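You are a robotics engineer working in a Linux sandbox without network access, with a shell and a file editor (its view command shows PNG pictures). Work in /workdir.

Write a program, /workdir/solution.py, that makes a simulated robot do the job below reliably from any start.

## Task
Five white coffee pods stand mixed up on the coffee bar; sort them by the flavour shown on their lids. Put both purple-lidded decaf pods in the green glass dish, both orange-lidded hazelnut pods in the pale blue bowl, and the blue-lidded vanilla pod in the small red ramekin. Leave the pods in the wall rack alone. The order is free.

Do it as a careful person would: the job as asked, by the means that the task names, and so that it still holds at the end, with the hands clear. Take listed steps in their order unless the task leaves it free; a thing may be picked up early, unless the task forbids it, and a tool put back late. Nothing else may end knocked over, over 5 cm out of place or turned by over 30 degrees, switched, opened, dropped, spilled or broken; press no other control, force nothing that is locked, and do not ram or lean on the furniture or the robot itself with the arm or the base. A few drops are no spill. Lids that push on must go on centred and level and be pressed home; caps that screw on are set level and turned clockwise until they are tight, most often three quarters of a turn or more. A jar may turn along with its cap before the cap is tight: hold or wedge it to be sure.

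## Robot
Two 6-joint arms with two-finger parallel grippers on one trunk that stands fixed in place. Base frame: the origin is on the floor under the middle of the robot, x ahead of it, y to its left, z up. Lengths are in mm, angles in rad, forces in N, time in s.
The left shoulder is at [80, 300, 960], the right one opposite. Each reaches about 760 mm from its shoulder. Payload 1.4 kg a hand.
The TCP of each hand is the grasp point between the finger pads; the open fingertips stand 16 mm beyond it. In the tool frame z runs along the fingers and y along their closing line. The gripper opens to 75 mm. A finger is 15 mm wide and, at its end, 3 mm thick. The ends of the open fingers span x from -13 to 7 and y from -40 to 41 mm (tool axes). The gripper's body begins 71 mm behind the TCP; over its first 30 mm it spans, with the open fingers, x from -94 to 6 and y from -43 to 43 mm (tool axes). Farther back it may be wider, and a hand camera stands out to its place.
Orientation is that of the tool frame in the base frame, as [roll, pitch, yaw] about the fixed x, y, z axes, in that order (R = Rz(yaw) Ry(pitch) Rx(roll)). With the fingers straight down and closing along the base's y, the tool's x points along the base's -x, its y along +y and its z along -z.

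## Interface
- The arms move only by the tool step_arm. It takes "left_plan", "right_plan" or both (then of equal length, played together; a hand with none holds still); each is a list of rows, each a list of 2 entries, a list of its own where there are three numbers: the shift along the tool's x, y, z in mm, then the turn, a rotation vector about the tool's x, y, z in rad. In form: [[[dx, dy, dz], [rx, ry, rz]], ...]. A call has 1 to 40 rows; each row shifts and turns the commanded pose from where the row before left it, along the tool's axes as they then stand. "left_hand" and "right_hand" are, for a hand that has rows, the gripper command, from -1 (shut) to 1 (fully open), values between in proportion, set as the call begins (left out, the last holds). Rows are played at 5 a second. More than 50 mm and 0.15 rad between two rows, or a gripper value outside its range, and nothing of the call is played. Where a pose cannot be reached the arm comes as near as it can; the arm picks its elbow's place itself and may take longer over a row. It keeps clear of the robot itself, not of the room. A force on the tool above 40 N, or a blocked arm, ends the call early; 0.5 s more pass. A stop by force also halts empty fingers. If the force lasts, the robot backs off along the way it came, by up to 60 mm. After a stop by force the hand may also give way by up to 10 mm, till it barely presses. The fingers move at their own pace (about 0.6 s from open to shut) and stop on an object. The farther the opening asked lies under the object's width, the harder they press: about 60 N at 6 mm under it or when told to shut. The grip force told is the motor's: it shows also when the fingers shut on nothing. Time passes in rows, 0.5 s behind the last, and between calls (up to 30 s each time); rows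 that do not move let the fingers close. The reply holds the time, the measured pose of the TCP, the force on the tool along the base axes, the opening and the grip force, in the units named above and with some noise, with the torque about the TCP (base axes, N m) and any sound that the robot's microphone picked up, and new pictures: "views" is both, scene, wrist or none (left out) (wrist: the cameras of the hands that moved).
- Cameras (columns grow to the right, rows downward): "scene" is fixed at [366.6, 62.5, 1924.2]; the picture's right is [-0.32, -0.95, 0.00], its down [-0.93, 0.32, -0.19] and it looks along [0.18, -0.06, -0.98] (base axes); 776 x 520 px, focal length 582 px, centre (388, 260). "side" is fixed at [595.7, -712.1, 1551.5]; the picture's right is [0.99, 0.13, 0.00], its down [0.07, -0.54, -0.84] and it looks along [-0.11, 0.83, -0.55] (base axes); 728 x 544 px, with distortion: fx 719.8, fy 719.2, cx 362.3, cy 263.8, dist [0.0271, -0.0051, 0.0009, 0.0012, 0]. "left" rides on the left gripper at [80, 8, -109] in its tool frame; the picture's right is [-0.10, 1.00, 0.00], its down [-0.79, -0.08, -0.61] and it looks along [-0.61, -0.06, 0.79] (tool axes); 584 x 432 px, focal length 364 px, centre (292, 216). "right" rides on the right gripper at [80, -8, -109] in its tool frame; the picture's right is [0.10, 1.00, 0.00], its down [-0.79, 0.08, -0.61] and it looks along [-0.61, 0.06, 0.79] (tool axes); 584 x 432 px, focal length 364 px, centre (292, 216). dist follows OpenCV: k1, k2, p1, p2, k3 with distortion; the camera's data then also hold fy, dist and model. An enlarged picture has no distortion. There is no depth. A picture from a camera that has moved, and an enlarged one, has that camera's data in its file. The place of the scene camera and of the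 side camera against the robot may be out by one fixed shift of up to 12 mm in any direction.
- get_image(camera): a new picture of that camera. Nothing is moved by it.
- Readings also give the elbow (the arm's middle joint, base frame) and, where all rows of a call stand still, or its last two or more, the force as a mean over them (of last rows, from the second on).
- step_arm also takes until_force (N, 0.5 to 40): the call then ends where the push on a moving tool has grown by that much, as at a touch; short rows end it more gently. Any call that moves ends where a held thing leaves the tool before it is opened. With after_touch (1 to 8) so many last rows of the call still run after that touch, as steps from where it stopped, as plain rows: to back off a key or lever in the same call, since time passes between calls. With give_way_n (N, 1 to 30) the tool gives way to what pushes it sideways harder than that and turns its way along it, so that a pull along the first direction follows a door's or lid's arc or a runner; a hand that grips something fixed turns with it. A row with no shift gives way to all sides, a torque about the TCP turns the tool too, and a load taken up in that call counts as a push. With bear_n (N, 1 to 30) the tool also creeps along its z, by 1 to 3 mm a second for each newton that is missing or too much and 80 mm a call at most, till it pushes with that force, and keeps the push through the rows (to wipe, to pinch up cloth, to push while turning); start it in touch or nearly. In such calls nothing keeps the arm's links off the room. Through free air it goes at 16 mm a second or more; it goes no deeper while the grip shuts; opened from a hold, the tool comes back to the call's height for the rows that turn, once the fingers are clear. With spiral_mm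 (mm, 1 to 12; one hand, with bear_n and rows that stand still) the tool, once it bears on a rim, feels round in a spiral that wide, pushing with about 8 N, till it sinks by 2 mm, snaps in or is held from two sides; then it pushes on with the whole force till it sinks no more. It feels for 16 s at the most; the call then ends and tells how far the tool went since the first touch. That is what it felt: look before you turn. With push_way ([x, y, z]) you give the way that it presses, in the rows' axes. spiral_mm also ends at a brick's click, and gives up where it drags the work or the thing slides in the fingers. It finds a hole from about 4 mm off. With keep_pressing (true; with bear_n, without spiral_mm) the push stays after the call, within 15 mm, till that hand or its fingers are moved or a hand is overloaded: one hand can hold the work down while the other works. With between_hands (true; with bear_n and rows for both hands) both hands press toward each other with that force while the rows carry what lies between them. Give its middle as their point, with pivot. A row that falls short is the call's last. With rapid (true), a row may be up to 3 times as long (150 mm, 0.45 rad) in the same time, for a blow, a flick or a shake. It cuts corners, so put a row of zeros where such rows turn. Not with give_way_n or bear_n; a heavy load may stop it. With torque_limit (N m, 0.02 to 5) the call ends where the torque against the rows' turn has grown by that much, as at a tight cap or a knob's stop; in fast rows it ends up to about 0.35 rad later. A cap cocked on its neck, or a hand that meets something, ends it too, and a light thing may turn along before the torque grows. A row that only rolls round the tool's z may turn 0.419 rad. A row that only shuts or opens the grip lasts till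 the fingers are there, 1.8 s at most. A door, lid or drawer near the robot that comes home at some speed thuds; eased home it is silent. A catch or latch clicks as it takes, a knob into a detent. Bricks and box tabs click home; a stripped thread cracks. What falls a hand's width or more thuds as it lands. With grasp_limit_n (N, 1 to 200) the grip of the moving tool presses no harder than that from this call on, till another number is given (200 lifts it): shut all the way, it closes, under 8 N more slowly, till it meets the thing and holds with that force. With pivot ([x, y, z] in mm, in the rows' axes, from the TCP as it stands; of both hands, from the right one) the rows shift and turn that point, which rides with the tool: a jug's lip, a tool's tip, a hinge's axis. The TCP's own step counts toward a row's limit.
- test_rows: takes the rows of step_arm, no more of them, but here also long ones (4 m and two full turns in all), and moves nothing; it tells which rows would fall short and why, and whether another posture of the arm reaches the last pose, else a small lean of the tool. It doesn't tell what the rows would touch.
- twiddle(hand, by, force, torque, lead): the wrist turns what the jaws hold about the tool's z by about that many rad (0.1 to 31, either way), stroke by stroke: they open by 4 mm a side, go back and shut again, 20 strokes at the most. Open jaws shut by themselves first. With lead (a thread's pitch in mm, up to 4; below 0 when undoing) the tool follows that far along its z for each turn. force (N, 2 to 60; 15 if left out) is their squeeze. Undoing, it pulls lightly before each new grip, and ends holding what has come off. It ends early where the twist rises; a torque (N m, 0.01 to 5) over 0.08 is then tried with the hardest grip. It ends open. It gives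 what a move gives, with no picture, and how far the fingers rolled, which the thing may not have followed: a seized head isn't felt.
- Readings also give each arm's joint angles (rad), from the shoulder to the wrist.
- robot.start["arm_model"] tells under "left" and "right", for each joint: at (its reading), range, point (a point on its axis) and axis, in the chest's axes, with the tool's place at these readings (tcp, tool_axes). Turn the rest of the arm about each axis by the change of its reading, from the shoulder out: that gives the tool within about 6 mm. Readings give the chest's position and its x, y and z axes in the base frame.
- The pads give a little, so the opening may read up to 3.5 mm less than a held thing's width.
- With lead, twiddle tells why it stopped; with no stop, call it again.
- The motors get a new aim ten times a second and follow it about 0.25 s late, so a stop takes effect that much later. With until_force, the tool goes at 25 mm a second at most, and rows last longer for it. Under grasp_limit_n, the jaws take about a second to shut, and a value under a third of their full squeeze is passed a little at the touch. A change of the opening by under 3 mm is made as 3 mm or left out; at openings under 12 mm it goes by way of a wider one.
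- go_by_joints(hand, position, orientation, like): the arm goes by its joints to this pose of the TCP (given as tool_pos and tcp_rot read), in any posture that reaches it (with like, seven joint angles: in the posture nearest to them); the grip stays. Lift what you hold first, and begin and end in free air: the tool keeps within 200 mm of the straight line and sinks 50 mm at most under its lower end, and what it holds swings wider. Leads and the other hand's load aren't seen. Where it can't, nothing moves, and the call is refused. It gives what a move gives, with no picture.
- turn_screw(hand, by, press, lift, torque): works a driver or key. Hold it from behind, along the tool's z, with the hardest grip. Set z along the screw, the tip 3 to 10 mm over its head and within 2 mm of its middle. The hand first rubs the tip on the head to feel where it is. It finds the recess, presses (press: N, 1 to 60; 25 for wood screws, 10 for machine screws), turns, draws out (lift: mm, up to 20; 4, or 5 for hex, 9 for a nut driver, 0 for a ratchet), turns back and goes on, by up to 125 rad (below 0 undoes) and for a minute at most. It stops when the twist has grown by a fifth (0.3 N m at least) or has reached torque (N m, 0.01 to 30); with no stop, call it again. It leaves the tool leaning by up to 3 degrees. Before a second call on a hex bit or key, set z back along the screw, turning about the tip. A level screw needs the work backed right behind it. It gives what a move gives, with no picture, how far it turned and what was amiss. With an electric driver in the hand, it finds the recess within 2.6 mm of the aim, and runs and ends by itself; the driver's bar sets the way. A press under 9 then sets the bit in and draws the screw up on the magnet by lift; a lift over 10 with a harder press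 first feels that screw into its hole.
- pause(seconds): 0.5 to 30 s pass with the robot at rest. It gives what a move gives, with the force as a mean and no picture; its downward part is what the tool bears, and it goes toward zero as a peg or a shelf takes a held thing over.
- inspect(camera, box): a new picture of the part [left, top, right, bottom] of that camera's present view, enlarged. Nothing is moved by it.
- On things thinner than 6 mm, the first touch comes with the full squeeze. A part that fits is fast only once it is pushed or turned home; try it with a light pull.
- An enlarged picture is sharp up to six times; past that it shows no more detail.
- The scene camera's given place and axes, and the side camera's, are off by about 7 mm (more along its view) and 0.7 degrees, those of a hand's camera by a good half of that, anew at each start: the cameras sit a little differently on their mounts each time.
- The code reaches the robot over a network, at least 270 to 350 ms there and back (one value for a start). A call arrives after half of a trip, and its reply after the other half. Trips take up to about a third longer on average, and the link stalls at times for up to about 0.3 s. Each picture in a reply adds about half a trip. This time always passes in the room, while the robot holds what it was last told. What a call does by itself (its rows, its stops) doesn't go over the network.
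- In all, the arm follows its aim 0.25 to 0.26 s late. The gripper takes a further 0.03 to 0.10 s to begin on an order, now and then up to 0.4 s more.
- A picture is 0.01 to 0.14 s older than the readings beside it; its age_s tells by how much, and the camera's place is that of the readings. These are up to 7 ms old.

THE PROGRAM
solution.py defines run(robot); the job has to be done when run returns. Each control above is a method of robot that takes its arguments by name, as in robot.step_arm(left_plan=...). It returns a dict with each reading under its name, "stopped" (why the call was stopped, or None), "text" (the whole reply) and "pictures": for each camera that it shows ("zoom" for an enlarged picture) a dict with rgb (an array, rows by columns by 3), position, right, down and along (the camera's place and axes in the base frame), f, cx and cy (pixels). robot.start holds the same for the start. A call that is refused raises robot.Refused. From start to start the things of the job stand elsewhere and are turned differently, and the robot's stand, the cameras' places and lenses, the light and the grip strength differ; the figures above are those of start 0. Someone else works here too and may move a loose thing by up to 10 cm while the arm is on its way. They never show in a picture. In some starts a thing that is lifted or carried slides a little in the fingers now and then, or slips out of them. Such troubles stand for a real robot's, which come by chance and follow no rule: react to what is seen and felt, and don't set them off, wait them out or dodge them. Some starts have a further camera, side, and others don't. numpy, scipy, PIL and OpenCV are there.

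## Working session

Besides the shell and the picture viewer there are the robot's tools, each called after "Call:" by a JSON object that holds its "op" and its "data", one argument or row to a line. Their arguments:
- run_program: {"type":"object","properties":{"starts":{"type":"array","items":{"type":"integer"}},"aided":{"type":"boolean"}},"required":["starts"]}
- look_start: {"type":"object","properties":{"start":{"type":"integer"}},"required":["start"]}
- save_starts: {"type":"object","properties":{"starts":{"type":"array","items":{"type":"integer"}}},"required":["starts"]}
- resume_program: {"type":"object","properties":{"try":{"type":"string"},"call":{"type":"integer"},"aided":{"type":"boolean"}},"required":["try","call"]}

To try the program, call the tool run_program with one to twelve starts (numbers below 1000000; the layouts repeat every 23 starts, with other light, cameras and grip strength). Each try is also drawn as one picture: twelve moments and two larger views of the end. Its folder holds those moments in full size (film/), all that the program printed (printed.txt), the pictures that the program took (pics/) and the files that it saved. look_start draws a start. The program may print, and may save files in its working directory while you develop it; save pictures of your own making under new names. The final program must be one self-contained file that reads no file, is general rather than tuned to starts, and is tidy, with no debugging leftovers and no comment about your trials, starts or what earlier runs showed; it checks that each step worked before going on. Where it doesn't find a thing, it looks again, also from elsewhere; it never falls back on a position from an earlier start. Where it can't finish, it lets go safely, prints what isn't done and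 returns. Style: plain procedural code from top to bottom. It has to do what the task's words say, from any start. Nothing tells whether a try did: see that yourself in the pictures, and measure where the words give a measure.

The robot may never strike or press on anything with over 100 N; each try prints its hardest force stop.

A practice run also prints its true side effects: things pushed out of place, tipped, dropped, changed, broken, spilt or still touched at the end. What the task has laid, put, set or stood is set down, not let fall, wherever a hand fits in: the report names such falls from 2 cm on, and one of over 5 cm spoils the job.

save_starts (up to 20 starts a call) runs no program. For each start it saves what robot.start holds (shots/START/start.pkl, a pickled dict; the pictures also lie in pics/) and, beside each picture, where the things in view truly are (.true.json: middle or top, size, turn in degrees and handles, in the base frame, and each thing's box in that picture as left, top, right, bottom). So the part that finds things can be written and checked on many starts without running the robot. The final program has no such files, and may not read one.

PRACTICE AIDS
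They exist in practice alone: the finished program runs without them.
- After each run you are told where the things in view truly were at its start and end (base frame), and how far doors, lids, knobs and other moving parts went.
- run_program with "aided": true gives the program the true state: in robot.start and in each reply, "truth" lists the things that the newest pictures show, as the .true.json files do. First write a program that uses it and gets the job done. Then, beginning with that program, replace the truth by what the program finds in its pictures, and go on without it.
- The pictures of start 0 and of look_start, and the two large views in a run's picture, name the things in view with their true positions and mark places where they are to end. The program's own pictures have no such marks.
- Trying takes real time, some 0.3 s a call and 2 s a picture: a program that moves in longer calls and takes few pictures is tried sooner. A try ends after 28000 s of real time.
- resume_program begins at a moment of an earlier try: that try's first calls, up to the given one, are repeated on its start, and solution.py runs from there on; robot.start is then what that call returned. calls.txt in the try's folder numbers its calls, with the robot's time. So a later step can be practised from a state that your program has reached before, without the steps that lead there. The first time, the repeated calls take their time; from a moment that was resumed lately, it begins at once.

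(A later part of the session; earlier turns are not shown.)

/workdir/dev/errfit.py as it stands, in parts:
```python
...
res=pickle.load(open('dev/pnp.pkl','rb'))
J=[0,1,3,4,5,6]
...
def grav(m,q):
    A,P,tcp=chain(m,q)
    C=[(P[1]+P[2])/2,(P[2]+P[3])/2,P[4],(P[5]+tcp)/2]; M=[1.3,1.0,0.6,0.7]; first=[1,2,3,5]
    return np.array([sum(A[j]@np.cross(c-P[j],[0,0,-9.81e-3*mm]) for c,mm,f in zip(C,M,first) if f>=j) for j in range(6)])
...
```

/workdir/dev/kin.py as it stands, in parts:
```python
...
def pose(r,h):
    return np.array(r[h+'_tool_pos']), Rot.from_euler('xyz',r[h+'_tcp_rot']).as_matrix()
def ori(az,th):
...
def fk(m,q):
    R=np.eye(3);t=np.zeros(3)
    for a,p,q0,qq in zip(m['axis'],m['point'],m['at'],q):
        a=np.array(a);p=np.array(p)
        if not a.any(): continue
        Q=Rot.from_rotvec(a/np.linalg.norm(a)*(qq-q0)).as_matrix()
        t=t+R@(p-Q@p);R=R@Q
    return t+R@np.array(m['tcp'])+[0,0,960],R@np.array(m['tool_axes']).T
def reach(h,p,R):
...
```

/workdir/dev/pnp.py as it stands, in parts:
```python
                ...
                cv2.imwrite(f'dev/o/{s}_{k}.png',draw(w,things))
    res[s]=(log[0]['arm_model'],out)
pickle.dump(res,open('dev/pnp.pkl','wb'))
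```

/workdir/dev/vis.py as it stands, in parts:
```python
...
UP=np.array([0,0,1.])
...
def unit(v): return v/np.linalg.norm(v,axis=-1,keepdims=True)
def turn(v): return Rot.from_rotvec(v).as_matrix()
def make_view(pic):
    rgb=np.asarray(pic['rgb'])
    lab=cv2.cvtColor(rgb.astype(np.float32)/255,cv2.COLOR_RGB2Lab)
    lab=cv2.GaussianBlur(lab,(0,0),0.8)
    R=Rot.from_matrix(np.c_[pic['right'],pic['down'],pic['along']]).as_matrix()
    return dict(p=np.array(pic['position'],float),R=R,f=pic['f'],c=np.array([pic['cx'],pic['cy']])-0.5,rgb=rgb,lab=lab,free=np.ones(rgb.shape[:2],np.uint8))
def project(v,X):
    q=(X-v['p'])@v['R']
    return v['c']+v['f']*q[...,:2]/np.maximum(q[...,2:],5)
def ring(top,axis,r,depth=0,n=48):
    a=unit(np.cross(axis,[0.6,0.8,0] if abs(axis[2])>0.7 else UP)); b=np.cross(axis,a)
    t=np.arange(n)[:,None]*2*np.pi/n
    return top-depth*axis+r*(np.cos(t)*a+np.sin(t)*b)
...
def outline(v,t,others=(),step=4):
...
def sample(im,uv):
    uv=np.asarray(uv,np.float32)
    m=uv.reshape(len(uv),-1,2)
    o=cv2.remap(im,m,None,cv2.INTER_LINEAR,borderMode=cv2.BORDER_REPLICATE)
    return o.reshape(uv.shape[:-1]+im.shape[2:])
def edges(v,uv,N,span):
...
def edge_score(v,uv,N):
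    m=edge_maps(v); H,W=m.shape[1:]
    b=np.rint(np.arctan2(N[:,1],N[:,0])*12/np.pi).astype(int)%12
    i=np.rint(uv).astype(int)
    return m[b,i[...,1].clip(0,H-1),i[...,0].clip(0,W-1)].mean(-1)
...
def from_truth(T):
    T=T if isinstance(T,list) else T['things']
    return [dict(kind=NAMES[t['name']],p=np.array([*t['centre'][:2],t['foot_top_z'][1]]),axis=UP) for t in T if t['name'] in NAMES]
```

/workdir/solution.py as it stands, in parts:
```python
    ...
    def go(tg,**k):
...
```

```bash
cd /workdir; cat > dev/errfit2.py <<'E'
exec(open('dev/errfit.py').read().split("for s,(am,out) in res.items():")[0])
np.set_printoptions(suppress=True,linewidth=200)
for s,(am,out) in res.items():
  for h in ('left','right'):
    O=[o for o in out if o['h']==h]; m=am[h]
    last=np.array([0.4*(-1 if h=='left' else -1),0,0,1.3,1.18,1.57,0]); sg=np.zeros(6)
    for o in O:
        o['g']=grav(m,o['q']); o['p0'],o['R0']=fk(m,o['q'])
        d=(np.array(o['q'])-last)[J]; sg=np.where(abs(d)>0.015,np.sign(d),sg); o['sg']=sg; last=np.array(o['q'])
        o['X']=np.array([t['p'] for t in o['things'] if len(outline(o['w'],t,o['things'])[0])>25])
    def f(x,mode,show=False):
        r=[];E=[]
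        for o in O:
            q=np.array(o['q']); q[J]+=x[:6]/300
            if 'g' in mode: q[J[1:4]]+=x[12:15]/300*o['g'][1:4]
            if 'l' in mode: q[J]+=x[18:24]/300*o['sg']
            if 's' in mode: q[J]+=x[24:30]/300*(np.array(o['q'])-m['at'])[J]
            p,R=fk(m,q); dR=R@o['R0'].T
            Rt=dR@o['R']; pt=p+dR@(o['p']-o['p0'])
            cp=pt+dR@(o['v']['p']-o['p'])+Rt@x[6:9]; cR=dR@o['v']['R']@turn(x[9:12]/300)
            if 'b' in mode: cp=cp+x[15:18]
            a=(o['X']-cp)@cR; b=(o['X']-o['w']['p'])@o['w']['R']
            r.append(((a-b)*[1,1,0.5]).ravel()); E.append(np.r_[(a-b).mean(0),np.degrees(Rot.from_matrix(cR.T@o['w']['R']).as_rotvec())])
        if show: return np.array(E)
        return np.r_[np.concatenate(r),x[:6]/20,x[6:9]/3,x[9:12]/3,x[12:15]/3,x[15:18]/15,x[18:24]/3,x[24:]/10]
    for mode in ('bl','sl','bsgl'):
        r=least_squares(f,np.zeros(30),args=(mode,)); E=f(r.x,mode,True); D=lambda a,n=1:np.degrees(a/300).round(n)
        print(s,h[0],mode,E.std(0).round(1),'dq',D(r.x[:6]),'cam',r.x[6:9].round(),D(r.x[9:12]),*(['b',r.x[15:18].round()] if 'b' in mode else []),*(['l',D(r.x[18:24],2)] if mode=='bsgl' else []),*(['s',D(r.x[24:30])] if 's' in mode else []),*(['g',D(r.x[12:15],2)] if 'g' in mode else []))
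E
python3 dev/errfit2.py
```

```text
0 l bl [0.8 0.6 0.5 0.2 0.1 0.1] dq [-0.   0.6 -0.   3.5 -0.   0.7] cam [ 3. -0. -5.] [-0.3 -0.1 -0.2] b [14.  2. -1.]
0 l sl [0.8 0.7 0.8 0.3 0.2 0.1] dq [ 0.1  2.8 -2.6  3.5  0.5  0.2] cam [ 2.  4. -4.] [ 0.  -0.4 -0.8] s [-1.  -0.3  0.5 -0.1  0.  -0.4]
0 l bsgl [0.8 0.5 0.5 0.2 0.1 0.1] dq [-0.1 -0.3  1.   2.6  0.   0.6] cam [ 4.  0. -3.] [ 0.  -0.2 -0.2] b [15.  1. -0.] l [-0.16  0.05  0.09 -0.03 -0.08 -0.1 ] s [ 0.2 -0.1 -0.1 -0.   0.1 -0. ] g [ 0.04 -0.09  0.59]
0 r bl [0.6 0.2 0.9 0.2 0.1 0.1] dq [-1.1  0.9  0.  -4.3 -3.3 -0.8] cam [-5.  3.  1.] [-0.3  0.3 -0.1] b [-19.  -1.   8.]
0 r sl [0.6 0.3 1.  0.5 0.2 0.1] dq [-1.7 -3.2  3.3 -3.9 -3.8 -0.4] cam [-5.  7.  0.] [ 0.1  0.1 -0.7] s [ 1.7  1.1 -0.7 -0.6  0.3  0.3]
0 r bsgl [0.6 0.2 0.7 0.2 0.1 0.1] dq [-1.3  1.3 -0.2 -3.7 -3.4 -0.8] cam [-4.  3.  4.] [-0.2  0.3 -0.2] b [-16.   0.   8.] l [-0.13  0.04  0.01 -0.06 -0.05 -0.07] s [ 0.5  1.6 -0.3 -0.6 -0.1  0.2] g [-0.18  0.21 -0.41]
2 l bl [0.4 0.8 0.6 0.2 0.2 0.2] dq [-0.4  0.9 -0.1 -0.5 -0.5  1.5] cam [ 4. -3. -6.] [-0.2  0.1  0.3] b [-2.  1.  5.]
2 l sl [0.4 0.8 0.5 0.2 0.2 0.2] dq [-0.5  0.1 -0.2  0.2 -0.5  1.5] cam [ 2. -3. -6.] [-0.2  0.1  0.2] s [ 0.3  0.4 -0.1 -0.4 -0.4  0.1]
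2 l bsgl [0.4 0.8 0.5 0.3 0.2 0.2] dq [-0.4 -0.3 -0.  -0.6 -0.5  1.5] cam [ 2. -3. -4.] [-0.1  0.1  0.2] b [-1.  1.  3.] l [-0.17 -0.01  0.01 -0.05 -0.09 -0.15] s [ 0.2  0.  -0.   0.1 -0.5  0. ] g [0.04 0.06 0.48]
2 r bl [0.6 0.7 0.6 0.2 0.2 0.1] dq [-0.4  0.7 -0.5 -0.2 -1.   3.6] cam [-5.  5. -3.] [-0.5  0.2  0.1] b [-2. -4. -1.]
2 r sl [0.6 0.7 0.5 0.2 0.2 0.1] dq [-0.6 -0.5  0.3 -0.1 -0.8  3.4] cam [-5.  3.  1.] [-0.3  0.2  0.3] s [ 0.5  0.3 -0.3 -0.6 -0.2  0.3]
2 r bsgl [0.6 0.7 0.5 0.1 0.2 0.1] dq [-0.3 -0.1 -0.5  0.4 -1.   3.6] cam [-5.  4.  1.] [-0.3  0.2  0.1] b [-2. -4. -1.] l [-0.12 -0.06  0.   -0.04  0.   -0.14] s [ 0.1 -0.1 -0.3 -0.8 -0.3  0.2] g [ 0.04  0.   -0.36]
6 l bl [0.9 0.6 0.7 0.3 0.2 0.2] dq [ 0.7  0.5 -2.3  7.2  0.2 -0.7] cam [-3.  2. -3.] [-0.5 -0.1 -0.2] b [ 24.   2. -20.]
6 l sl [1.  0.8 1.1 0.5 0.3 0.2] dq [ 1.1  4.3 -4.6  5.3  0.9 -1.4] cam [-0.  8.  4.] [-0.4 -0.5 -1.1] s [-1.9 -1.5  0.1 -0.1  0.  -0. ]
6 l bsgl [0.9 0.5 0.6 0.2 0.2 0.1] dq [ 0.9 -0.2  0.2  4.7  0.3 -0.7] cam [-1.  2.  1.] [-0.2 -0.2 -0.2] b [ 20.   4. -11.] l [-0.08 -0.01 -0.   -0.18 -0.05 -0.17] s [-0.5 -1.2  0.   0.3  0.1  0.3] g [ 0.13 -0.42  1.34]
6 r bl [0.7 0.6 0.5 0.1 0.1 0.1] dq [ 0.4  0.7  0.4 -0.   2.  -1.7] cam [3. 2. 4.] [-0.1  0.7  0.3] b [1. 2. 5.]
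6 r sl [0.6 0.5 0.6 0.1 0.1 0.1] dq [ 0.4  0.7 -0.6  0.2  1.8 -1.6] cam [2. 3. 4.] [0.7 0.7 0.3] s [-0.   0.5  0.2 -0.3  0.5 -0. ]
6 r bsgl [0.6 0.5 0.4 0.1 0.1 0.1] dq [ 0.3 -1.7  1.  -0.2  1.9 -1.7] cam [2. 2. 3.] [0.7 0.8 0.4] b [ 2.  3. -1.] l [-0.15 -0.07 -0.09 -0.12 -0.04 -0.21] s [ 0.3 -0.8  0.  -0.2  0.8 -0.1] g [ 0.18 -0.14  0.22]
8 l bl [0.3 0.4 0.5 0.2 0.1 0.1] dq [-0.3  0.1  0.7 -3.3 -0.3 -0.8] cam [ 1. -1.  1.] [ 0.2 -0.2 -0. ] b [-11.  -1.   6.]
8 l sl [0.2 0.5 0.7 0.3 0.1 0.1] dq [-0.6 -2.3  1.9 -2.8 -0.6 -0.5] cam [ 0. -4. -0.] [ 0.7 -0.1  0.4] s [ 1.1  0.7 -0.4 -0.5  0.4 -0.2]
8 l bsgl [0.2 0.4 0.3 0.1 0.1 0.1] dq [-0.4  0.1 -1.  -2.8 -0.2 -0.9] cam [-0. -0.  2.] [ 0.6 -0.3 -0.1] b [-13.  -1.   4.] l [-0.15 -0.03 -0.05 -0.1  -0.04 -0.06] s [ 0.   0.  -0.3 -0.5  0.1 -0.4] g [-0.04  0.24 -0.34]
8 r bl [0.4 0.6 0.7 0.2 0.1 0.2] dq [-0.3  0.3  1.  -2.7 -0.3 -2.5] cam [-5.  1. -1.] [-0.2  0.2 -0. ] b [-9.  2.  9.]
8 r sl [0.4 0.6 1.2 0.2 0.1 0.2] dq [-0.4 -1.2  1.1 -1.9 -0.5 -2.2] cam [-7.  4. -4.] [ 0.1  0.2 -0.3] s [ 0.6  0.1 -0.5 -0.5  0.2 -0.3]
8 r bsgl [0.4 0.6 0.6 0.1 0.1 0.2] dq [-0.2  0.9  0.6 -3.2 -0.3 -2.5] cam [-4.  1.  1.] [-0.3  0.2  0. ] b [-10.   1.  13.] l [-0.11 -0.03 -0.03 -0.03 -0.02 -0.13] s [-0.1  0.1 -0.5 -0.2 -0.3 -0.2] g [-0.1   0.08  0.33]
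```

```bash
cd /workdir
cat > dev/fing.py <<'E'
import sys,pickle; sys.path.insert(0,'dev')
from vis import *; from kin import *
np.set_printoptions(suppress=True,linewidth=200,precision=2)
V=[]
for s in range(40):
    d=pickle.load(open(f'shots/{s}/start.pkl','rb'))
    for h in ('left','right'):
        v=make_view(d['pictures'][h]); p,R=pose(d,h)
        v['p']=R.T@(v['p']-p); v['R']=R.T@v['R']; v['w']=d[h+'_gripper_width']; v['h']=h; V.append(v)
for h in ('left','right'): print(h,np.mean([v['p'] for v in V if v['h']==h],0),np.std([v['p'] for v in V if v['h']==h],0),np.mean([v['R'] for v in V if v['h']==h],0).T.ravel().round(4).tolist())
def back(v,px,ax,val):
    d=np.c_[(np.array(px)-v['c'])/v['f'],np.ones(len(px))]@v['R'].T
    return v['p']+d*((val-v['p'][ax])/d[:,ax])[:,None]
v=V[0]
print(back(v,[(199,182),(205,200),(205,260),(203,390)],1,-37.5),back(v,[(383,167),(382,183),(390,250),(403,338)],1,37.5))
print(back(v,[(193,183),(178,205),(160,227),(110,277),(50,332),(37,353)],0,6),back(v,[(392,167),(415,197),(440,218),(520,282),(545,318)],0,6))
tips=[]
for v in V:
    m=(v['lab'][...,0]<45)
    v['tip']=None
acc={h:np.mean([v['lab'][...,0] for v in V if v['h']==h],0) for h in ('left','right')}
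cv2.imwrite('dev/a.png',np.vstack([np.hstack([acc['left'],acc['right']])*2.55,np.hstack([cv2.resize(V[i]['rgb'][130:238,150:296,1],(584,432),interpolation=cv2.INTER_CUBIC) for i in (0,2)])]))
pickle.dump(V,open('dev/V.pkl','wb'))
E
python3 dev/fing.py
```

```text
left [  80.09    7.86 -109.33] [0.52 0.57 0.2 ] [-0.0977, 0.9952, 0.0002, -0.787, -0.0771, -0.6121, -0.6092, -0.0599, 0.7908]
right [  80.16   -7.91 -108.92] [0.62 0.56 0.41] [0.0975, 0.9952, -0.0, -0.7869, 0.0771, -0.6122, -0.6093, 0.0597, 0.7907]
[[  3.62 -37.5   16.23]
 [ -5.91 -37.5   16.97]
 [-21.62 -37.5   -3.23]
 [-49.36 -37.5  -42.8 ]] [[  1.41  37.5   19.5 ]
 [ -6.29  37.5   19.47]
 [-24.64  37.5   -1.91]
 [-42.9   37.5  -30.19]]
[[  6.   -38.42  11.91]
 [  6.   -40.82  -2.53]
 [  6.   -43.96 -14.73]
 [  6.   -52.48 -36.62]
 [  6.   -60.88 -54.59]
 [  6.   -60.94 -60.44]] [[  6.    39.03  11.34]
 [  6.    42.24  -9.12]
 [  6.    46.67 -21.11]
 [  6.    57.54 -48.21]
 [  6.    57.82 -58.94]][ WARN:0@1.744] global loadsave.cpp:1063 imwrite_ Unsupported depth image for selected encoder is fallbacked to CV_8U.
```

View /workdir/dev/a.png

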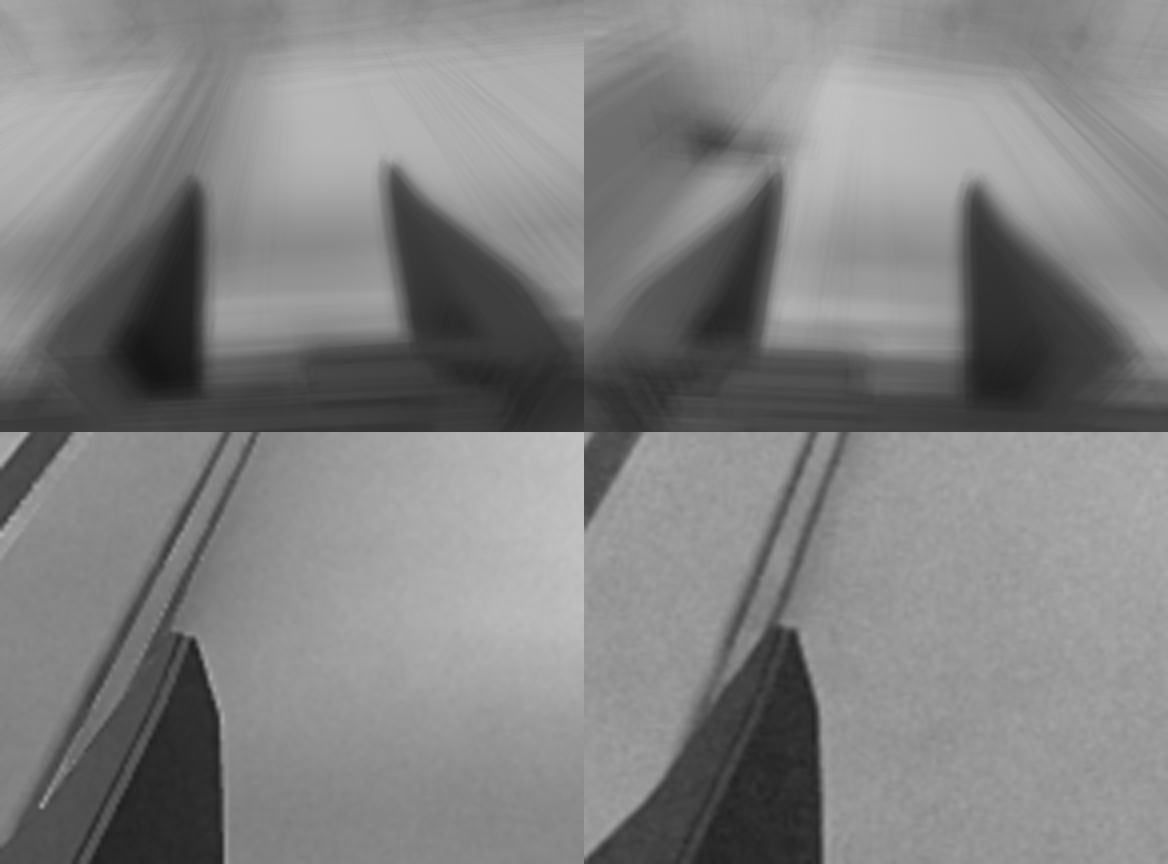

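```bash
cd /workdir; cat > dev/fing2.py <<'E'
import sys,pickle; sys.path.insert(0,'dev')
from vis import *; from kin import *
np.set_printoptions(suppress=True,linewidth=200,precision=2)
V=pickle.load(open('dev/V.pkl','rb'))
# outline of one finger: x, distance outward from the pad, z
F=np.array([(-45,0,-35),(-22,0,-4),(-5.5,0,16),(5,0,16),(6,1.5,15),(6,3.5,-5),(6,7.5,-18),(6,16,-40),(6,22,-53)],float)
def pts(F,v):
    P=[];N=[];I=[]
    for s in (-1,1):
        X=(F+[0,v['w']/2,0])*[1,s,1]
        for i,(a,b) in enumerate(zip(X,X[1:])):
            d=project(v,b)-project(v,a); n=max(2,int(np.linalg.norm(b-a)/2))
            for t in (np.arange(n)+0.5)/n:
                P.append(a+t*(b-a));N.append(unit(np.array([d[1],-d[0]]))*s);I.append((i,t,s))
    return np.array(P),np.array(N),np.array(I)
def mv(w,x): return dict(w,p=w['p']+x[:3],R=w['R']@turn(x[3:]/300))
def build(F,I,w):
    i=I[:,0].astype(int);t=I[:,1:2]
    X=F[i]*(1-t)+F[i+1]*t+[0,w/2,0]; X[:,1]*=I[:,2]; return X
for v in V:
    P,N,I=pts(F,v); g=np.arange(-24,25,2); sh=np.stack(np.meshgrid(g,g),-1).reshape(-1,1,2)
    d=sh[edge_score(v,project(v,P)+sh,N).argmax(),0]; v.pop('maps')
    v['x']=np.r_[-v['R'][:,:2]@d*125/v['f'],0,0,0]
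for it in range(7):
    sp=(6,4,3,3,3,3,3)[it]
    for v in V:
        w=mv(v,v['x']); P,N,I=pts(F,w); uv=project(w,P); off,g=edges(w,uv,N,sp); tg=uv+off[:,None]*N; wt=g/(g+3)
        r=least_squares(lambda x:np.r_[wt*((project(mv(v,x),P)-tg)*N).sum(1),x[:3]/2,x[3:]/1],v['x'],loss='cauchy',f_scale=sp/4)
        v['x']=r.x; v['d']=(I,N,tg,wt); v['inl']=np.mean(abs(r.fun[:-6])<0.8)
    X=np.array([v['x'] for v in V])
    mean=X[:,:3].mean(0)*[1,0,1]
    W=[mv(v,v['x']-np.r_[mean,0,0,0]) for v in V]
    def f(x):
        G=F+x.reshape(-1,3)
        return np.r_[np.concatenate([v['d'][3]*((project(w,build(G,v['d'][0],v['w']))-v['d'][2])*v['d'][1]).sum(1) for v,w in zip(V,W)]),(x.reshape(-1,3)*np.array([[1,30,1]]*4+[[30,1,1]]*5)).ravel()]
    F=F-mean*[1,0,1]*0
    F=F+least_squares(f,np.zeros(F.size),loss='soft_l1',f_scale=1).x.reshape(-1,3)
    for v in V: v['x'][:3]-=mean
    print(X.mean(0),X.std(0),np.percentile([v['inl'] for v in V],[0,10,50]))
print(F.round(1).tolist())
for s in (0,2,6,8): print(s,V[2*s]['x'],V[2*s+1]['x'])
im=[]
for v in V[:2]:
    a=v['rgb'][:,:,::-1].copy();w=mv(v,v['x'])
    for u in project(w,pts(F,w)[0]): cv2.circle(a,tuple(int(x) for x in np.rint(u*8)),6,(0,255,255),-1,cv2.LINE_AA,3)
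    im.append(a[120:])
cv2.imwrite('dev/a.png',np.hstack(im))
log=pickle.load(open('runs/004_start0/log.pkl','rb')); E=[]
for r in log[5:20]:
    c=r['pictures']['left']; p,R=pose(r,'left'); pf,Rf=fk(log[0]['arm_model']['left'],r['left_joint angles'])
    C=np.c_[c['right'],c['down'],c['along']]
    E.append(np.r_[R.T@(c['position']-p),Rot.from_matrix(R.T@C).as_rotvec()*57.3,Rf.T@(c['position']-pf),Rot.from_matrix(Rf.T@C).as_rotvec()*57.3,pf-p])
print(np.mean(E,0),np.std(E,0))
m=log[0]['arm_model']['left']; A=np.array(m['tool_axes']); 
for k in (4,5,6): print(A@(np.array(m['tcp'])-m['point'][k]))
E
python3 dev/fing2.py
```

```text
[-3.01 -0.45 -1.63  1.6   0.91 -0.12] [3.04 3.01 2.65 1.71 4.29 1.54] [0.56 0.7  0.77]
[ 0.03 -0.09  0.01  1.56  0.18 -0.  ] [3.23 2.52 3.05 1.57 1.95 1.39] [0.8  0.93 0.98]
[ 0.11 -0.05  0.02  1.29  0.08  0.04] [3.27 2.44 3.11 1.52 1.78 1.42] [0.85 0.96 0.99]
[ 0.08 -0.02  0.01  1.1   0.01  0.02] [3.31 2.42 3.18 1.44 1.71 1.42] [0.88 0.96 0.99]
[ 0.07 -0.03  0.05  0.89  0.02  0.02] [3.3  2.4  3.19 1.41 1.76 1.41] [0.88 0.96 0.99]
[ 0.05 -0.03  0.05  0.72  0.03  0.02] [3.3  2.39 3.19 1.38 1.76 1.42] [0.85 0.96 0.99]
[ 0.04 -0.03  0.04  0.6   0.04  0.01] [3.31 2.38 3.19 1.36 1.79 1.41] [0.87 0.97 0.99]
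[[-43.8, 1.1, -31.6], [-16.3, -0.4, 1.6], [-4.2, -0.3, 15.7], [5.6, -0.0, 16.4], [6.2, 2.6, 17.1], [8.3, 4.7, -5.0], [8.3, 6.3, -13.3], [8.9, 15.8, -37.8], [8.8, 19.8, -47.3]]
0 [ 2.4   0.56 -1.27 -0.14  0.01  0.13] [-1.97 -0.19 -3.24 -4.24  4.93 -3.26]
2 [ 1.04 -0.69 -3.39  0.41  0.09  1.31] [-0.75  1.54 -4.97 -2.23  0.17 -2.65]
6 [ 3.48 -1.17 -0.78 -1.32  0.07 -2.1 ] [ 0.2   1.42  5.9   0.16  0.48 -0.01]
8 [-2.03  0.1   2.11  1.64 -0.01  1.5 ] [-7.78  0.83 -0.46  0.08  0.17 -1.15]
[  79.92    8.27 -109.18  -28.48  -31.32   91.72   79.85    8.32 -109.23  -28.47  -31.35   91.71   -0.05    0.01   -0.13] [0.14 0.15 0.17 0.04 0.04 0.03 0.27 0.2  0.17 0.06 0.06 0.04 0.16 0.23 0.35]
[ 44.08  -0.26 240.27]
[ 83.55  -0.16 166.28]
[ 44.     0.01 130.97]
```

View /workdir/dev/a.png

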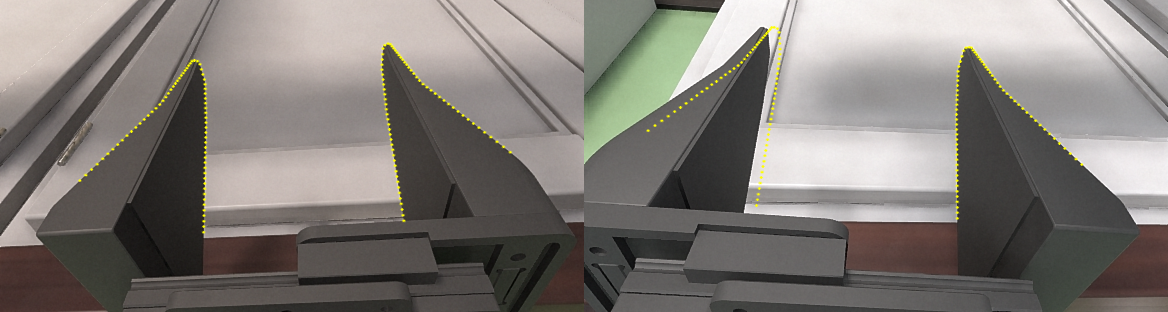

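```bash
cd /workdir
cat > dev/col.py <<'E'
import sys,pickle,json; sys.path.insert(0,'dev')
from vis import *
np.set_printoptions(suppress=True,linewidth=200,precision=2)
D={}
for s in range(40):
    d=pickle.load(open(f'shots/{s}/start.pkl','rb')); T=from_truth(json.load(open(f'shots/{s}/pics/000_scene.true.json')))
    v=make_view(d['pictures']['scene'])
    o=[outline(v,t,T) for t in T]; P=np.vstack([a[0] for a in o]);N=np.vstack([a[1] for a in o])
    g=np.arange(-24,25); sh=np.stack(np.meshgrid(g,g),-1).reshape(-1,1,2); dd=sh[edge_score(v,project(v,P)+sh,N).argmax(),0]
    v['R']=v['R']@turn([dd[1]/v['f'],-dd[0]/v['f'],0])
    im=v['rgb'].astype(np.float32); k=0
    for t in T:
        P,N,K=outline(v,t); g=np.arange(-4,5); sh=np.stack(np.meshgrid(g,g),-1).reshape(-1,1,2); sc=edge_score(v,project(v,P)+sh,N); e=sh[sc.argmax(),0]
        col=lambda r,dep=0,q=50:np.percentile(sample(im,project(v,ring(t['p'],UP,r,dep))+e),q,axis=0)
        lg=lambda c:np.log((c[[0,2]]+5)/(c[1]+5))
        if t['kind']=='pod':
            n=['purple','purple','orange','orange','blue'][k]; k+=1
            a,b=col(21),col(14,0,70); D.setdefault(n,[]).append(np.r_[sc.max(),a,b,lg(a)-lg(b),lg(b)])
        else:
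            r={'bowl':55,'dish':45,'ramekin':41.5}[t['kind']]; a=col(r,0 if t['kind']=='ramekin' else 25); b=col(20,40)
            D.setdefault(t['kind'],[]).append(np.r_[sc.max(),a,b,lg(a),lg(b)])
    D.setdefault('err',[]).append(dd*1000/v['f'])
for k,d in D.items():
    print(k,len(d)); print(np.percentile(d,[0,5,50,95,100],axis=0))
E
python3 dev/col.py
```

```text
purple 80
[[  0.7  100.86  87.09 105.35 154.09 156.34 152.92   0.09   0.11  -0.07  -0.08]
 [  0.79 107.13  94.34 113.1  161.5  168.94 168.45   0.11   0.13  -0.06  -0.05]
 [  0.86 137.03 116.58 144.71 202.29 201.96 206.35   0.14   0.18  -0.01   0.  ]
 [  0.89 179.2  154.54 193.04 249.67 248.4  252.34   0.17   0.22   0.06   0.05]
 [  0.89 197.35 166.65 209.68 255.   255.   255.     0.18   0.24   0.1    0.06]]
dish 40
[[ 0.4  36.6  48.06 19.67 41.67 52.96 24.38 -0.3  -0.9  -0.24 -0.83]
 [ 0.53 40.68 51.22 20.66 43.85 54.14 25.28 -0.26 -0.88 -0.22 -0.81]
 [ 0.6  48.47 60.66 26.65 54.99 65.19 32.82 -0.22 -0.74 -0.18 -0.66]
 [ 0.66 63.17 77.95 37.49 70.22 83.49 42.71 -0.16 -0.62 -0.09 -0.5 ]
 [ 0.69 67.58 83.74 39.81 76.52 90.06 43.79 -0.12 -0.55 -0.04 -0.39]]
orange 80
[[  0.56 102.2   47.42  26.11 129.87 118.4  101.71   0.45  -0.53  -0.01  -0.17]
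 [  0.69 125.12  52.02  31.56 156.73 144.92 128.98   0.62  -0.44   0.02  -0.14]
 [  0.87 167.22  68.14  43.9  199.99 182.36 169.39   0.78  -0.31   0.07  -0.08]
 [  0.89 219.76  92.98  68.38 251.5  235.46 224.7    0.89  -0.16   0.14  -0.02]
 [  0.9  236.02 104.18  79.92 255.   248.87 242.26   0.9   -0.08   0.2   -0.02]]
bowl 40
[[  0.82  84.06  94.03  98.17  85.76  96.8   98.43  -0.24  -0.02  -0.23  -0.03]
 [  0.83  84.54 103.11 112.73  91.58 108.72 119.62  -0.22   0.01  -0.21   0.01]
 [  0.87 114.44 130.77 143.63 123.3  141.45 153.95  -0.14   0.09  -0.13   0.09]
 [  0.89 152.91 172.13 195.09 164.13 184.29 206.29  -0.08   0.16  -0.08   0.14]
 [  0.9  168.18 184.61 215.61 180.25 196.05 227.95  -0.03   0.16  -0.01   0.15]]
blue 40
[[  0.78  89.4  125.07 123.84 142.43 157.61 148.95  -0.25   0.03  -0.19  -0.08]
 [  0.83  95.07 140.02 145.26 146.37 172.59 170.74  -0.24   0.04  -0.18  -0.06]
 [  0.88 121.98 168.75 178.44 185.64 208.83 207.89  -0.21   0.05  -0.12  -0.01]
 [  0.9  156.64 212.76 232.29 231.58 252.32 249.68  -0.16   0.06  -0.04   0.03]
 [  0.91 175.64 228.48 236.   251.17 255.   255.    -0.14   0.07  -0.01   0.04]]
ramekin 40
[[  0.66  88.09  67.06  52.4   72.43  79.18  67.89   0.15  -0.34  -0.12  -0.22]
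 [  0.72 101.54  70.53  53.75  79.63  86.47  71.18   0.24  -0.24  -0.09  -0.2 ]
 [  0.8  123.95  88.38  73.75 107.96 111.15  94.79   0.33  -0.17  -0.03  -0.13]
 [  0.84 164.65 111.78  97.39 151.41 153.75 142.56   0.41  -0.1    0.04  -0.05]
 [  0.84 165.28 118.32 103.02 163.75 159.67 153.8    0.47  -0.09   0.07  -0.03]]
err 40
[[-19.59 -25.91]
 [-17.47 -12.25]
 [  0.    -3.11]
 [  9.22  11.92]
 [ 14.04  18.37]]
```

```bash
cd /workdir; cat > core.py <<'E'
"""Sort five coffee pods into three vessels by the colour of their lids.

The scene camera tells what stands where. The hand cameras match the outlines of these things, which
calibrates the arms (a Kalman filter) and guides each grasp and release. The vessels are only in reach of
a tilted hand, whose camera then hangs low, so each move is planned for clearance. After every pod the
bar is surveyed anew, which checks the step and shows what has been moved or dropped.

A thing is a dict: kind, p (middle of its lid or rim), axis. A goal is [x, y, z, heading, tilt] of the TCP.
"""
import itertools

import cv2
import numpy as np
from scipy.optimize import least_squares
from scipy.spatial.transform import Rotation

UP = np.array([0.0, 0.0, 1.0])
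DEG = np.pi / 180

# The job. A lid's tint is log(red / green), log(blue / green) of its ring against its white middle.
HOME = {'purple': 'dish', 'orange': 'bowl', 'blue': 'ramekin'}
FLAVOURS = ('purple', 'purple', 'orange', 'orange', 'blue')
LID_TINT = {'purple': (0.14, 0.18), 'orange': (0.78, -0.31), 'blue': (-0.21, 0.05)}

# The things: convex parts as (radius, depth under the top), and the vessels' insides as (radius, height).
BAR_TOP = 925.0
SHAPE = {'pod': [[(25.5, 0), (25.5, 1.5)], [(21.6, 2), (18.6, 41.5), (17.6, 44)]],
         'ramekin': [[(42.6, 0), (39.6, 41), (37.2, 44)]],
         'bowl': [[(85, 0), (78.5, 13), (72.3, 25), (61.3, 36), (45, 50)]],
         'dish': [[(72.5, 0), (74, 16), (69.3, 33), (56.3, 51), (33, 66)]]}
INSIDE = {'ramekin': [(0, 6), (36, 6), (40, 44)],
          'bowl': [(0, 8), (42, 8), (59, 18), (69, 28), (83, 50)],
          'dish': [(0, 6), (33, 6), (53, 18), (66, 35), (70, 66)]}
HEIGHT = {kind: parts[-1][-1][1] for kind, parts in SHAPE.items()}
RADIUS = {kind: parts[0][0][0] for kind, parts in SHAPE.items()}
RIM_LINE = {'pod': 24.7, 'ramekin': 40.7, 'bowl': 83.9, 'dish': 72.0}
ROUGHNESS = {'pod': 0.6, 'ramekin': 1.0, 'bowl': 1.2, 'dish': 2.5}

# The robot. Finger sections are (z, x of the upper edge, thickness); its outline is (x, outward, z).
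HANDS = {'left': 1, 'right': -1}
UPPER_ARM, FOREARM, WRIST = 264.0, 252.3, 74.0
WRIST_TO_TCP = np.array([44.0, 0.0, 166.3])
OPEN = 75.0
FINGER = np.array([(16.5, -4.2, 2.6), (0, -17.5, 4.2), (-13, -28, 6.3), (-38, -49, 15.8), (-62, -75, 24)])
FINGER_OUTLINE = np.array([(-43.8, 1.1, -31.6), (-16.3, -0.4, 1.6), (-4.2, -0.3, 15.7), (5.6, 0, 16.4),
                           (6.2, 2.6, 17.1), (8.3, 4.7, -5), (8.3, 6.3, -13.3), (8.9, 15.8, -37.8),
                           (8.8, 19.8, -47.3)])
GRIP_FORCE = 15
SAFE_HEIGHT = BAR_TOP + max(HEIGHT.values()) + 25

# The filter's state: for each arm 6 joint offsets, a shift and a local pose error; then the scene
# camera's pose error; then the places of three vessels and five pods.
ERRORS = {'left': np.arange(0, 15), 'right': np.arange(15, 30), 'scene': np.arange(30, 36)}
LOCAL_SPREAD = np.array([1.3, 1.3, 1.0, 0.2 * DEG, 0.2 * DEG, 0.2 * DEG])
STATE_SIZE = 36 + 3 * 8


# ---------------------------------------------------------------- geometry

def unit(v):
    return v / (np.linalg.norm(v, axis=-1, keepdims=True) + 1e-12)


def turn(rotvec):
    return Rotation.from_rotvec(rotvec).as_matrix()


def level(heading):
    return np.array([np.cos(heading), np.sin(heading), 0.0])


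def ring(top, axis, radius, depth=0.0, n=48):
    a = unit(np.cross(axis, [0.6, 0.8, 0] if abs(axis[2]) > 0.7 else UP))
    t = np.arange(n)[:, None] * 2 * np.pi / n
    return top - depth * axis + radius * (np.cos(t) * a + np.sin(t) * np.cross(axis, a))


def middle(thing):
    return thing['p'] - thing['axis'] * HEIGHT[thing['kind']] / 2


def pod_points(pod):
    return np.vstack([ring(pod['p'], pod['axis'], r, d, 16) for r, d in ((25.5, 0), (20, 22), (17.6, 44))])


def tool_axes(goal):
    ahead, tilt = level(goal[3]), goal[4]
    x = -np.cos(tilt) * ahead - np.sin(tilt) * UP
    z = np.sin(tilt) * ahead - np.cos(tilt) * UP
    return np.array([x, [-ahead[1], ahead[0], 0], z]).T


def as_goal(p, R):
    heading = np.arctan2(-R[0, 1], R[1, 1])
    return np.r_[p, heading, np.arctan2(R[:, 2] @ level(heading), -R[2, 2])]


def shifted(goal, shift):
    return goal + np.r_[shift, 0, 0]


# ---------------------------------------------------------------- kinematics

def arm_base(hand):
    return np.array([60.0, 300.0 * HANDS[hand], 960.0])


def bearing(hand, p):
    d = p - arm_base(hand)
    return np.arctan2(d[1], d[0])


def arm_points(hand, q):
    """Shoulder, elbow and the two wrist centres."""
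    ahead = level(q[0])
    points = [arm_base(hand) + 20 * ahead]
    for length, angle in zip((UPPER_ARM, FOREARM, WRIST), np.cumsum(q[1:4])):
        points.append(points[-1] + length * (np.sin(angle) * ahead + np.cos(angle) * UP))
    return points


def forward(hand, q):
    R = Rotation.from_euler('ZYX', [q[0], q[1:4].sum(), q[4]]).as_matrix() @ turn(q[5] * UP)
    return arm_points(hand, q)[-1] + R @ WRIST_TO_TCP, R


def inverse(hand, p, R):
    """Joint angles for a pose; beyond reach the elbow is straight."""
    wrist = p - R @ WRIST_TO_TCP - arm_base(hand)
    yaw = np.arctan2(wrist[1], wrist[0])
    ahead = level(yaw)
    pitch = np.arctan2(R[:, 2] @ ahead, R[2, 2]) % (2 * np.pi)
    out, up = wrist @ ahead - 20 - WRIST * np.sin(pitch), wrist[2] - WRIST * np.cos(pitch)
    elbow = np.arccos(min(1, (out ** 2 + up ** 2 - UPPER_ARM ** 2 - FOREARM ** 2) / (2 * UPPER_ARM * FOREARM)))
    shoulder = np.arctan2(out, up) - np.arctan2(FOREARM * np.sin(elbow), UPPER_ARM + FOREARM * np.cos(elbow))
    across = np.cos(pitch) * ahead - np.sin(pitch) * UP
    swing = -np.arcsin(R[1, 2] * ahead[0] - R[0, 2] * ahead[1])
    roll = np.arctan2(-across @ R[:, 1], across @ R[:, 0])
    return np.array([yaw, shoulder, elbow, pitch - shoulder - elbow, swing, roll])


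def read_pose(reply, hand):
    return np.array(reply[hand + '_tool_pos']), Rotation.from_euler('xyz', reply[hand + '_tcp_rot']).as_matrix()


def true_pose(hand, pose, error):
    p, R = forward(hand, inverse(hand, *pose) + error[:6])
    return p + error[6:9] + error[9:12], turn(error[12:]) @ R


def tool_pose(w, hand):
    return true_pose(hand, read_pose(w['reply'], hand), w['x'][ERRORS[hand]])


def joints_for(w, hand, goal):
    """The joint readings at which the tool truly is at the goal."""
    error = w['x'][ERRORS[hand]]
    return inverse(hand, goal[:3] - error[6:9] - error[9:12], turn(-error[12:]) @ tool_axes(goal)) - error[:6]


def within_reach(w, hand, goal, bend=0.34):
    """The goal, tilted as much further as it takes to keep elbow and wrist off their ends; or None."""
    goal = np.array(goal, float)
    while goal[4] < 92 * DEG:
        q = joints_for(w, hand, goal)
        if q[2] > bend and q[3] < 2.02 - bend:
            return goal
        goal[4] += 0.5 * DEG if q[2] > 0.1 else 1.5 * DEG
    return None


# ---------------------------------------------------------------- clearance

def distance_table(kind):
    """Distance to a thing's surface over (radius, depth + 60); pods are solid, vessels hollow."""
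    profile = [point for part in SHAPE[kind] for point in part] + [(0, HEIGHT[kind])]
    profile += [(r, HEIGHT[kind] - h) for r, h in INSIDE[kind]] if kind in INSIDE else [(0, 0)]
    solid = np.zeros((720, 640), np.uint8)
    cv2.fillPoly(solid, [np.rint((np.array(profile) + [0, 60]) * 4).astype(np.int32)], 1)
    outside, within = (cv2.distanceTransform(m, cv2.DIST_L2, 5) for m in (1 - solid, solid))
    return (outside - within)[::4, ::4] / 4


DISTANCE = {kind: distance_table(kind) for kind in SHAPE}


def finger_points(width, side, zs):
    return np.array([(x, side * (width / 2 + y), z) for z in zs
                     for x in (7, np.interp(-z, -FINGER[:, 0], FINGER[:, 1]))
                     for y in (0, np.interp(-z, -FINGER[:, 0], FINGER[:, 2]))])


def hand_balls(hand, width):
    """The hand as balls (x, y, z, radius) in the tool frame: fingers, rails, the camera and its rod."""
    zs = (16.5, 10, 4, -3, -10, -18, -27, -37, -48, -62)
    balls = [(*p, 0) for side in (-1, 1) for p in finger_points(width, side, zs)]
    balls += [(2, y, z, 6) for y in range(-60, 61, 15) for z in (-66, -84)]
    balls += [(x, 8 * HANDS[hand], -118, 9) for x in range(0, 80, 12)]
    return np.array(balls + [(86, 8 * HANDS[hand], -117, 19)])


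def pod_balls(pod, margin=0.0):
    points = pod_points(pod)
    return np.c_[points, np.full(len(points), margin)]


def clearance(goals, balls, things):
    """The least gap between the balls, with the tool at any of the goals, and the bar or the things."""
    points = np.vstack([goal[:3] + balls[:, :3] @ tool_axes(goal).T for goal in goals])
    radii = np.tile(balls[:, 3], len(goals))
    gap = (points[:, 2] - radii).min() - BAR_TOP
    for thing in things:
        d = points - thing['p']
        depth = -d @ thing['axis']
        radius = np.sqrt(np.maximum((d * d).sum(1) - depth ** 2, 0))
        cells = np.rint(depth + 60).astype(int).clip(0, 179), np.rint(radius).astype(int).clip(0, 159)
        gap = min(gap, (DISTANCE[thing['kind']][cells] - radii).min())
    return gap


def crowding(gap):
    return max(0, 9 - gap) ** 2 / 2 + 40 * max(0, 2 - gap)


def raised(w, hand, goal, balls, height):
    """The goal, lifted until the lowest of the balls is at that height."""
    for _ in range(3):
        lowest = (goal[2] + balls[:, :3] @ tool_axes(goal)[2] - balls[:, 3]).min()
        goal = shifted(goal, max(0, height - lowest) * UP)
        reachable = within_reach(w, hand, goal)
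        goal = goal if reachable is None else reachable
    return goal


# ---------------------------------------------------------------- pictures

def make_view(picture, shrink=1):
    rgb = np.asarray(picture['rgb'], np.float32)
    if shrink > 1:
        rgb = cv2.resize(rgb, None, fx=1 / shrink, fy=1 / shrink, interpolation=cv2.INTER_AREA)
    axes = np.array([picture['right'], picture['down'], picture['along']]).T
    return {'p': np.array(picture['position'], float), 'R': Rotation.from_matrix(axes).as_matrix(),
            'f': picture['f'] / shrink, 'c': np.array([picture['cx'], picture['cy']]) / shrink - 0.5, 'rgb': rgb,
            'lab': cv2.GaussianBlur(cv2.cvtColor(rgb / 255, cv2.COLOR_RGB2Lab), (0, 0), 0.8),
            'free': np.ones(rgb.shape[:2], np.uint8), 'cache': {}}


def nudged(view, step):
    """The view with its camera shifted (mm) and turned (rad / 300)."""
    return dict(view, p=view['p'] + step[:3], R=view['R'] @ turn(step[3:] / 300))


def project(view, points):
    q = (points - view['p']) @ view['R']
    return view['c'] + view['f'] * q[..., :2] / np.maximum(q[..., 2:], 5)


def sample(image, uv):
    grid = np.asarray(uv, np.float32).reshape(len(uv), -1, 2)
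    values = cv2.remap(image, grid, None, cv2.INTER_LINEAR, borderMode=cv2.BORDER_REPLICATE)
    return values.reshape(uv.shape[:-1] + image.shape[2:])


def pixels(image, uv):
    index = np.rint(uv).astype(int)
    return index[..., 1].clip(0, image.shape[0] - 1), index[..., 0].clip(0, image.shape[1] - 1)


def in_sight(view, uv):
    rows, cols = pixels(view['free'], uv)
    height, width = view['free'].shape
    return (view['free'][rows, cols] > 0) & (rows > 2) & (rows < height - 3) & (cols > 2) & (cols < width - 3)


def hide(view, points, margin=3):
    """Leave out the part of the picture that the convex hull of the points covers."""
    hull = cv2.convexHull(np.rint(project(view, points)).astype(np.int32))
    cv2.fillConvexPoly(view['free'], hull, 0)
    cv2.polylines(view['free'], [hull], True, 0, 2 * margin + 1)


def hull_of(view, points):
    return points[cv2.convexHull(project(view, points).astype(np.float32), returnPoints=False)[:, 0]]


def hulls(view, thing):
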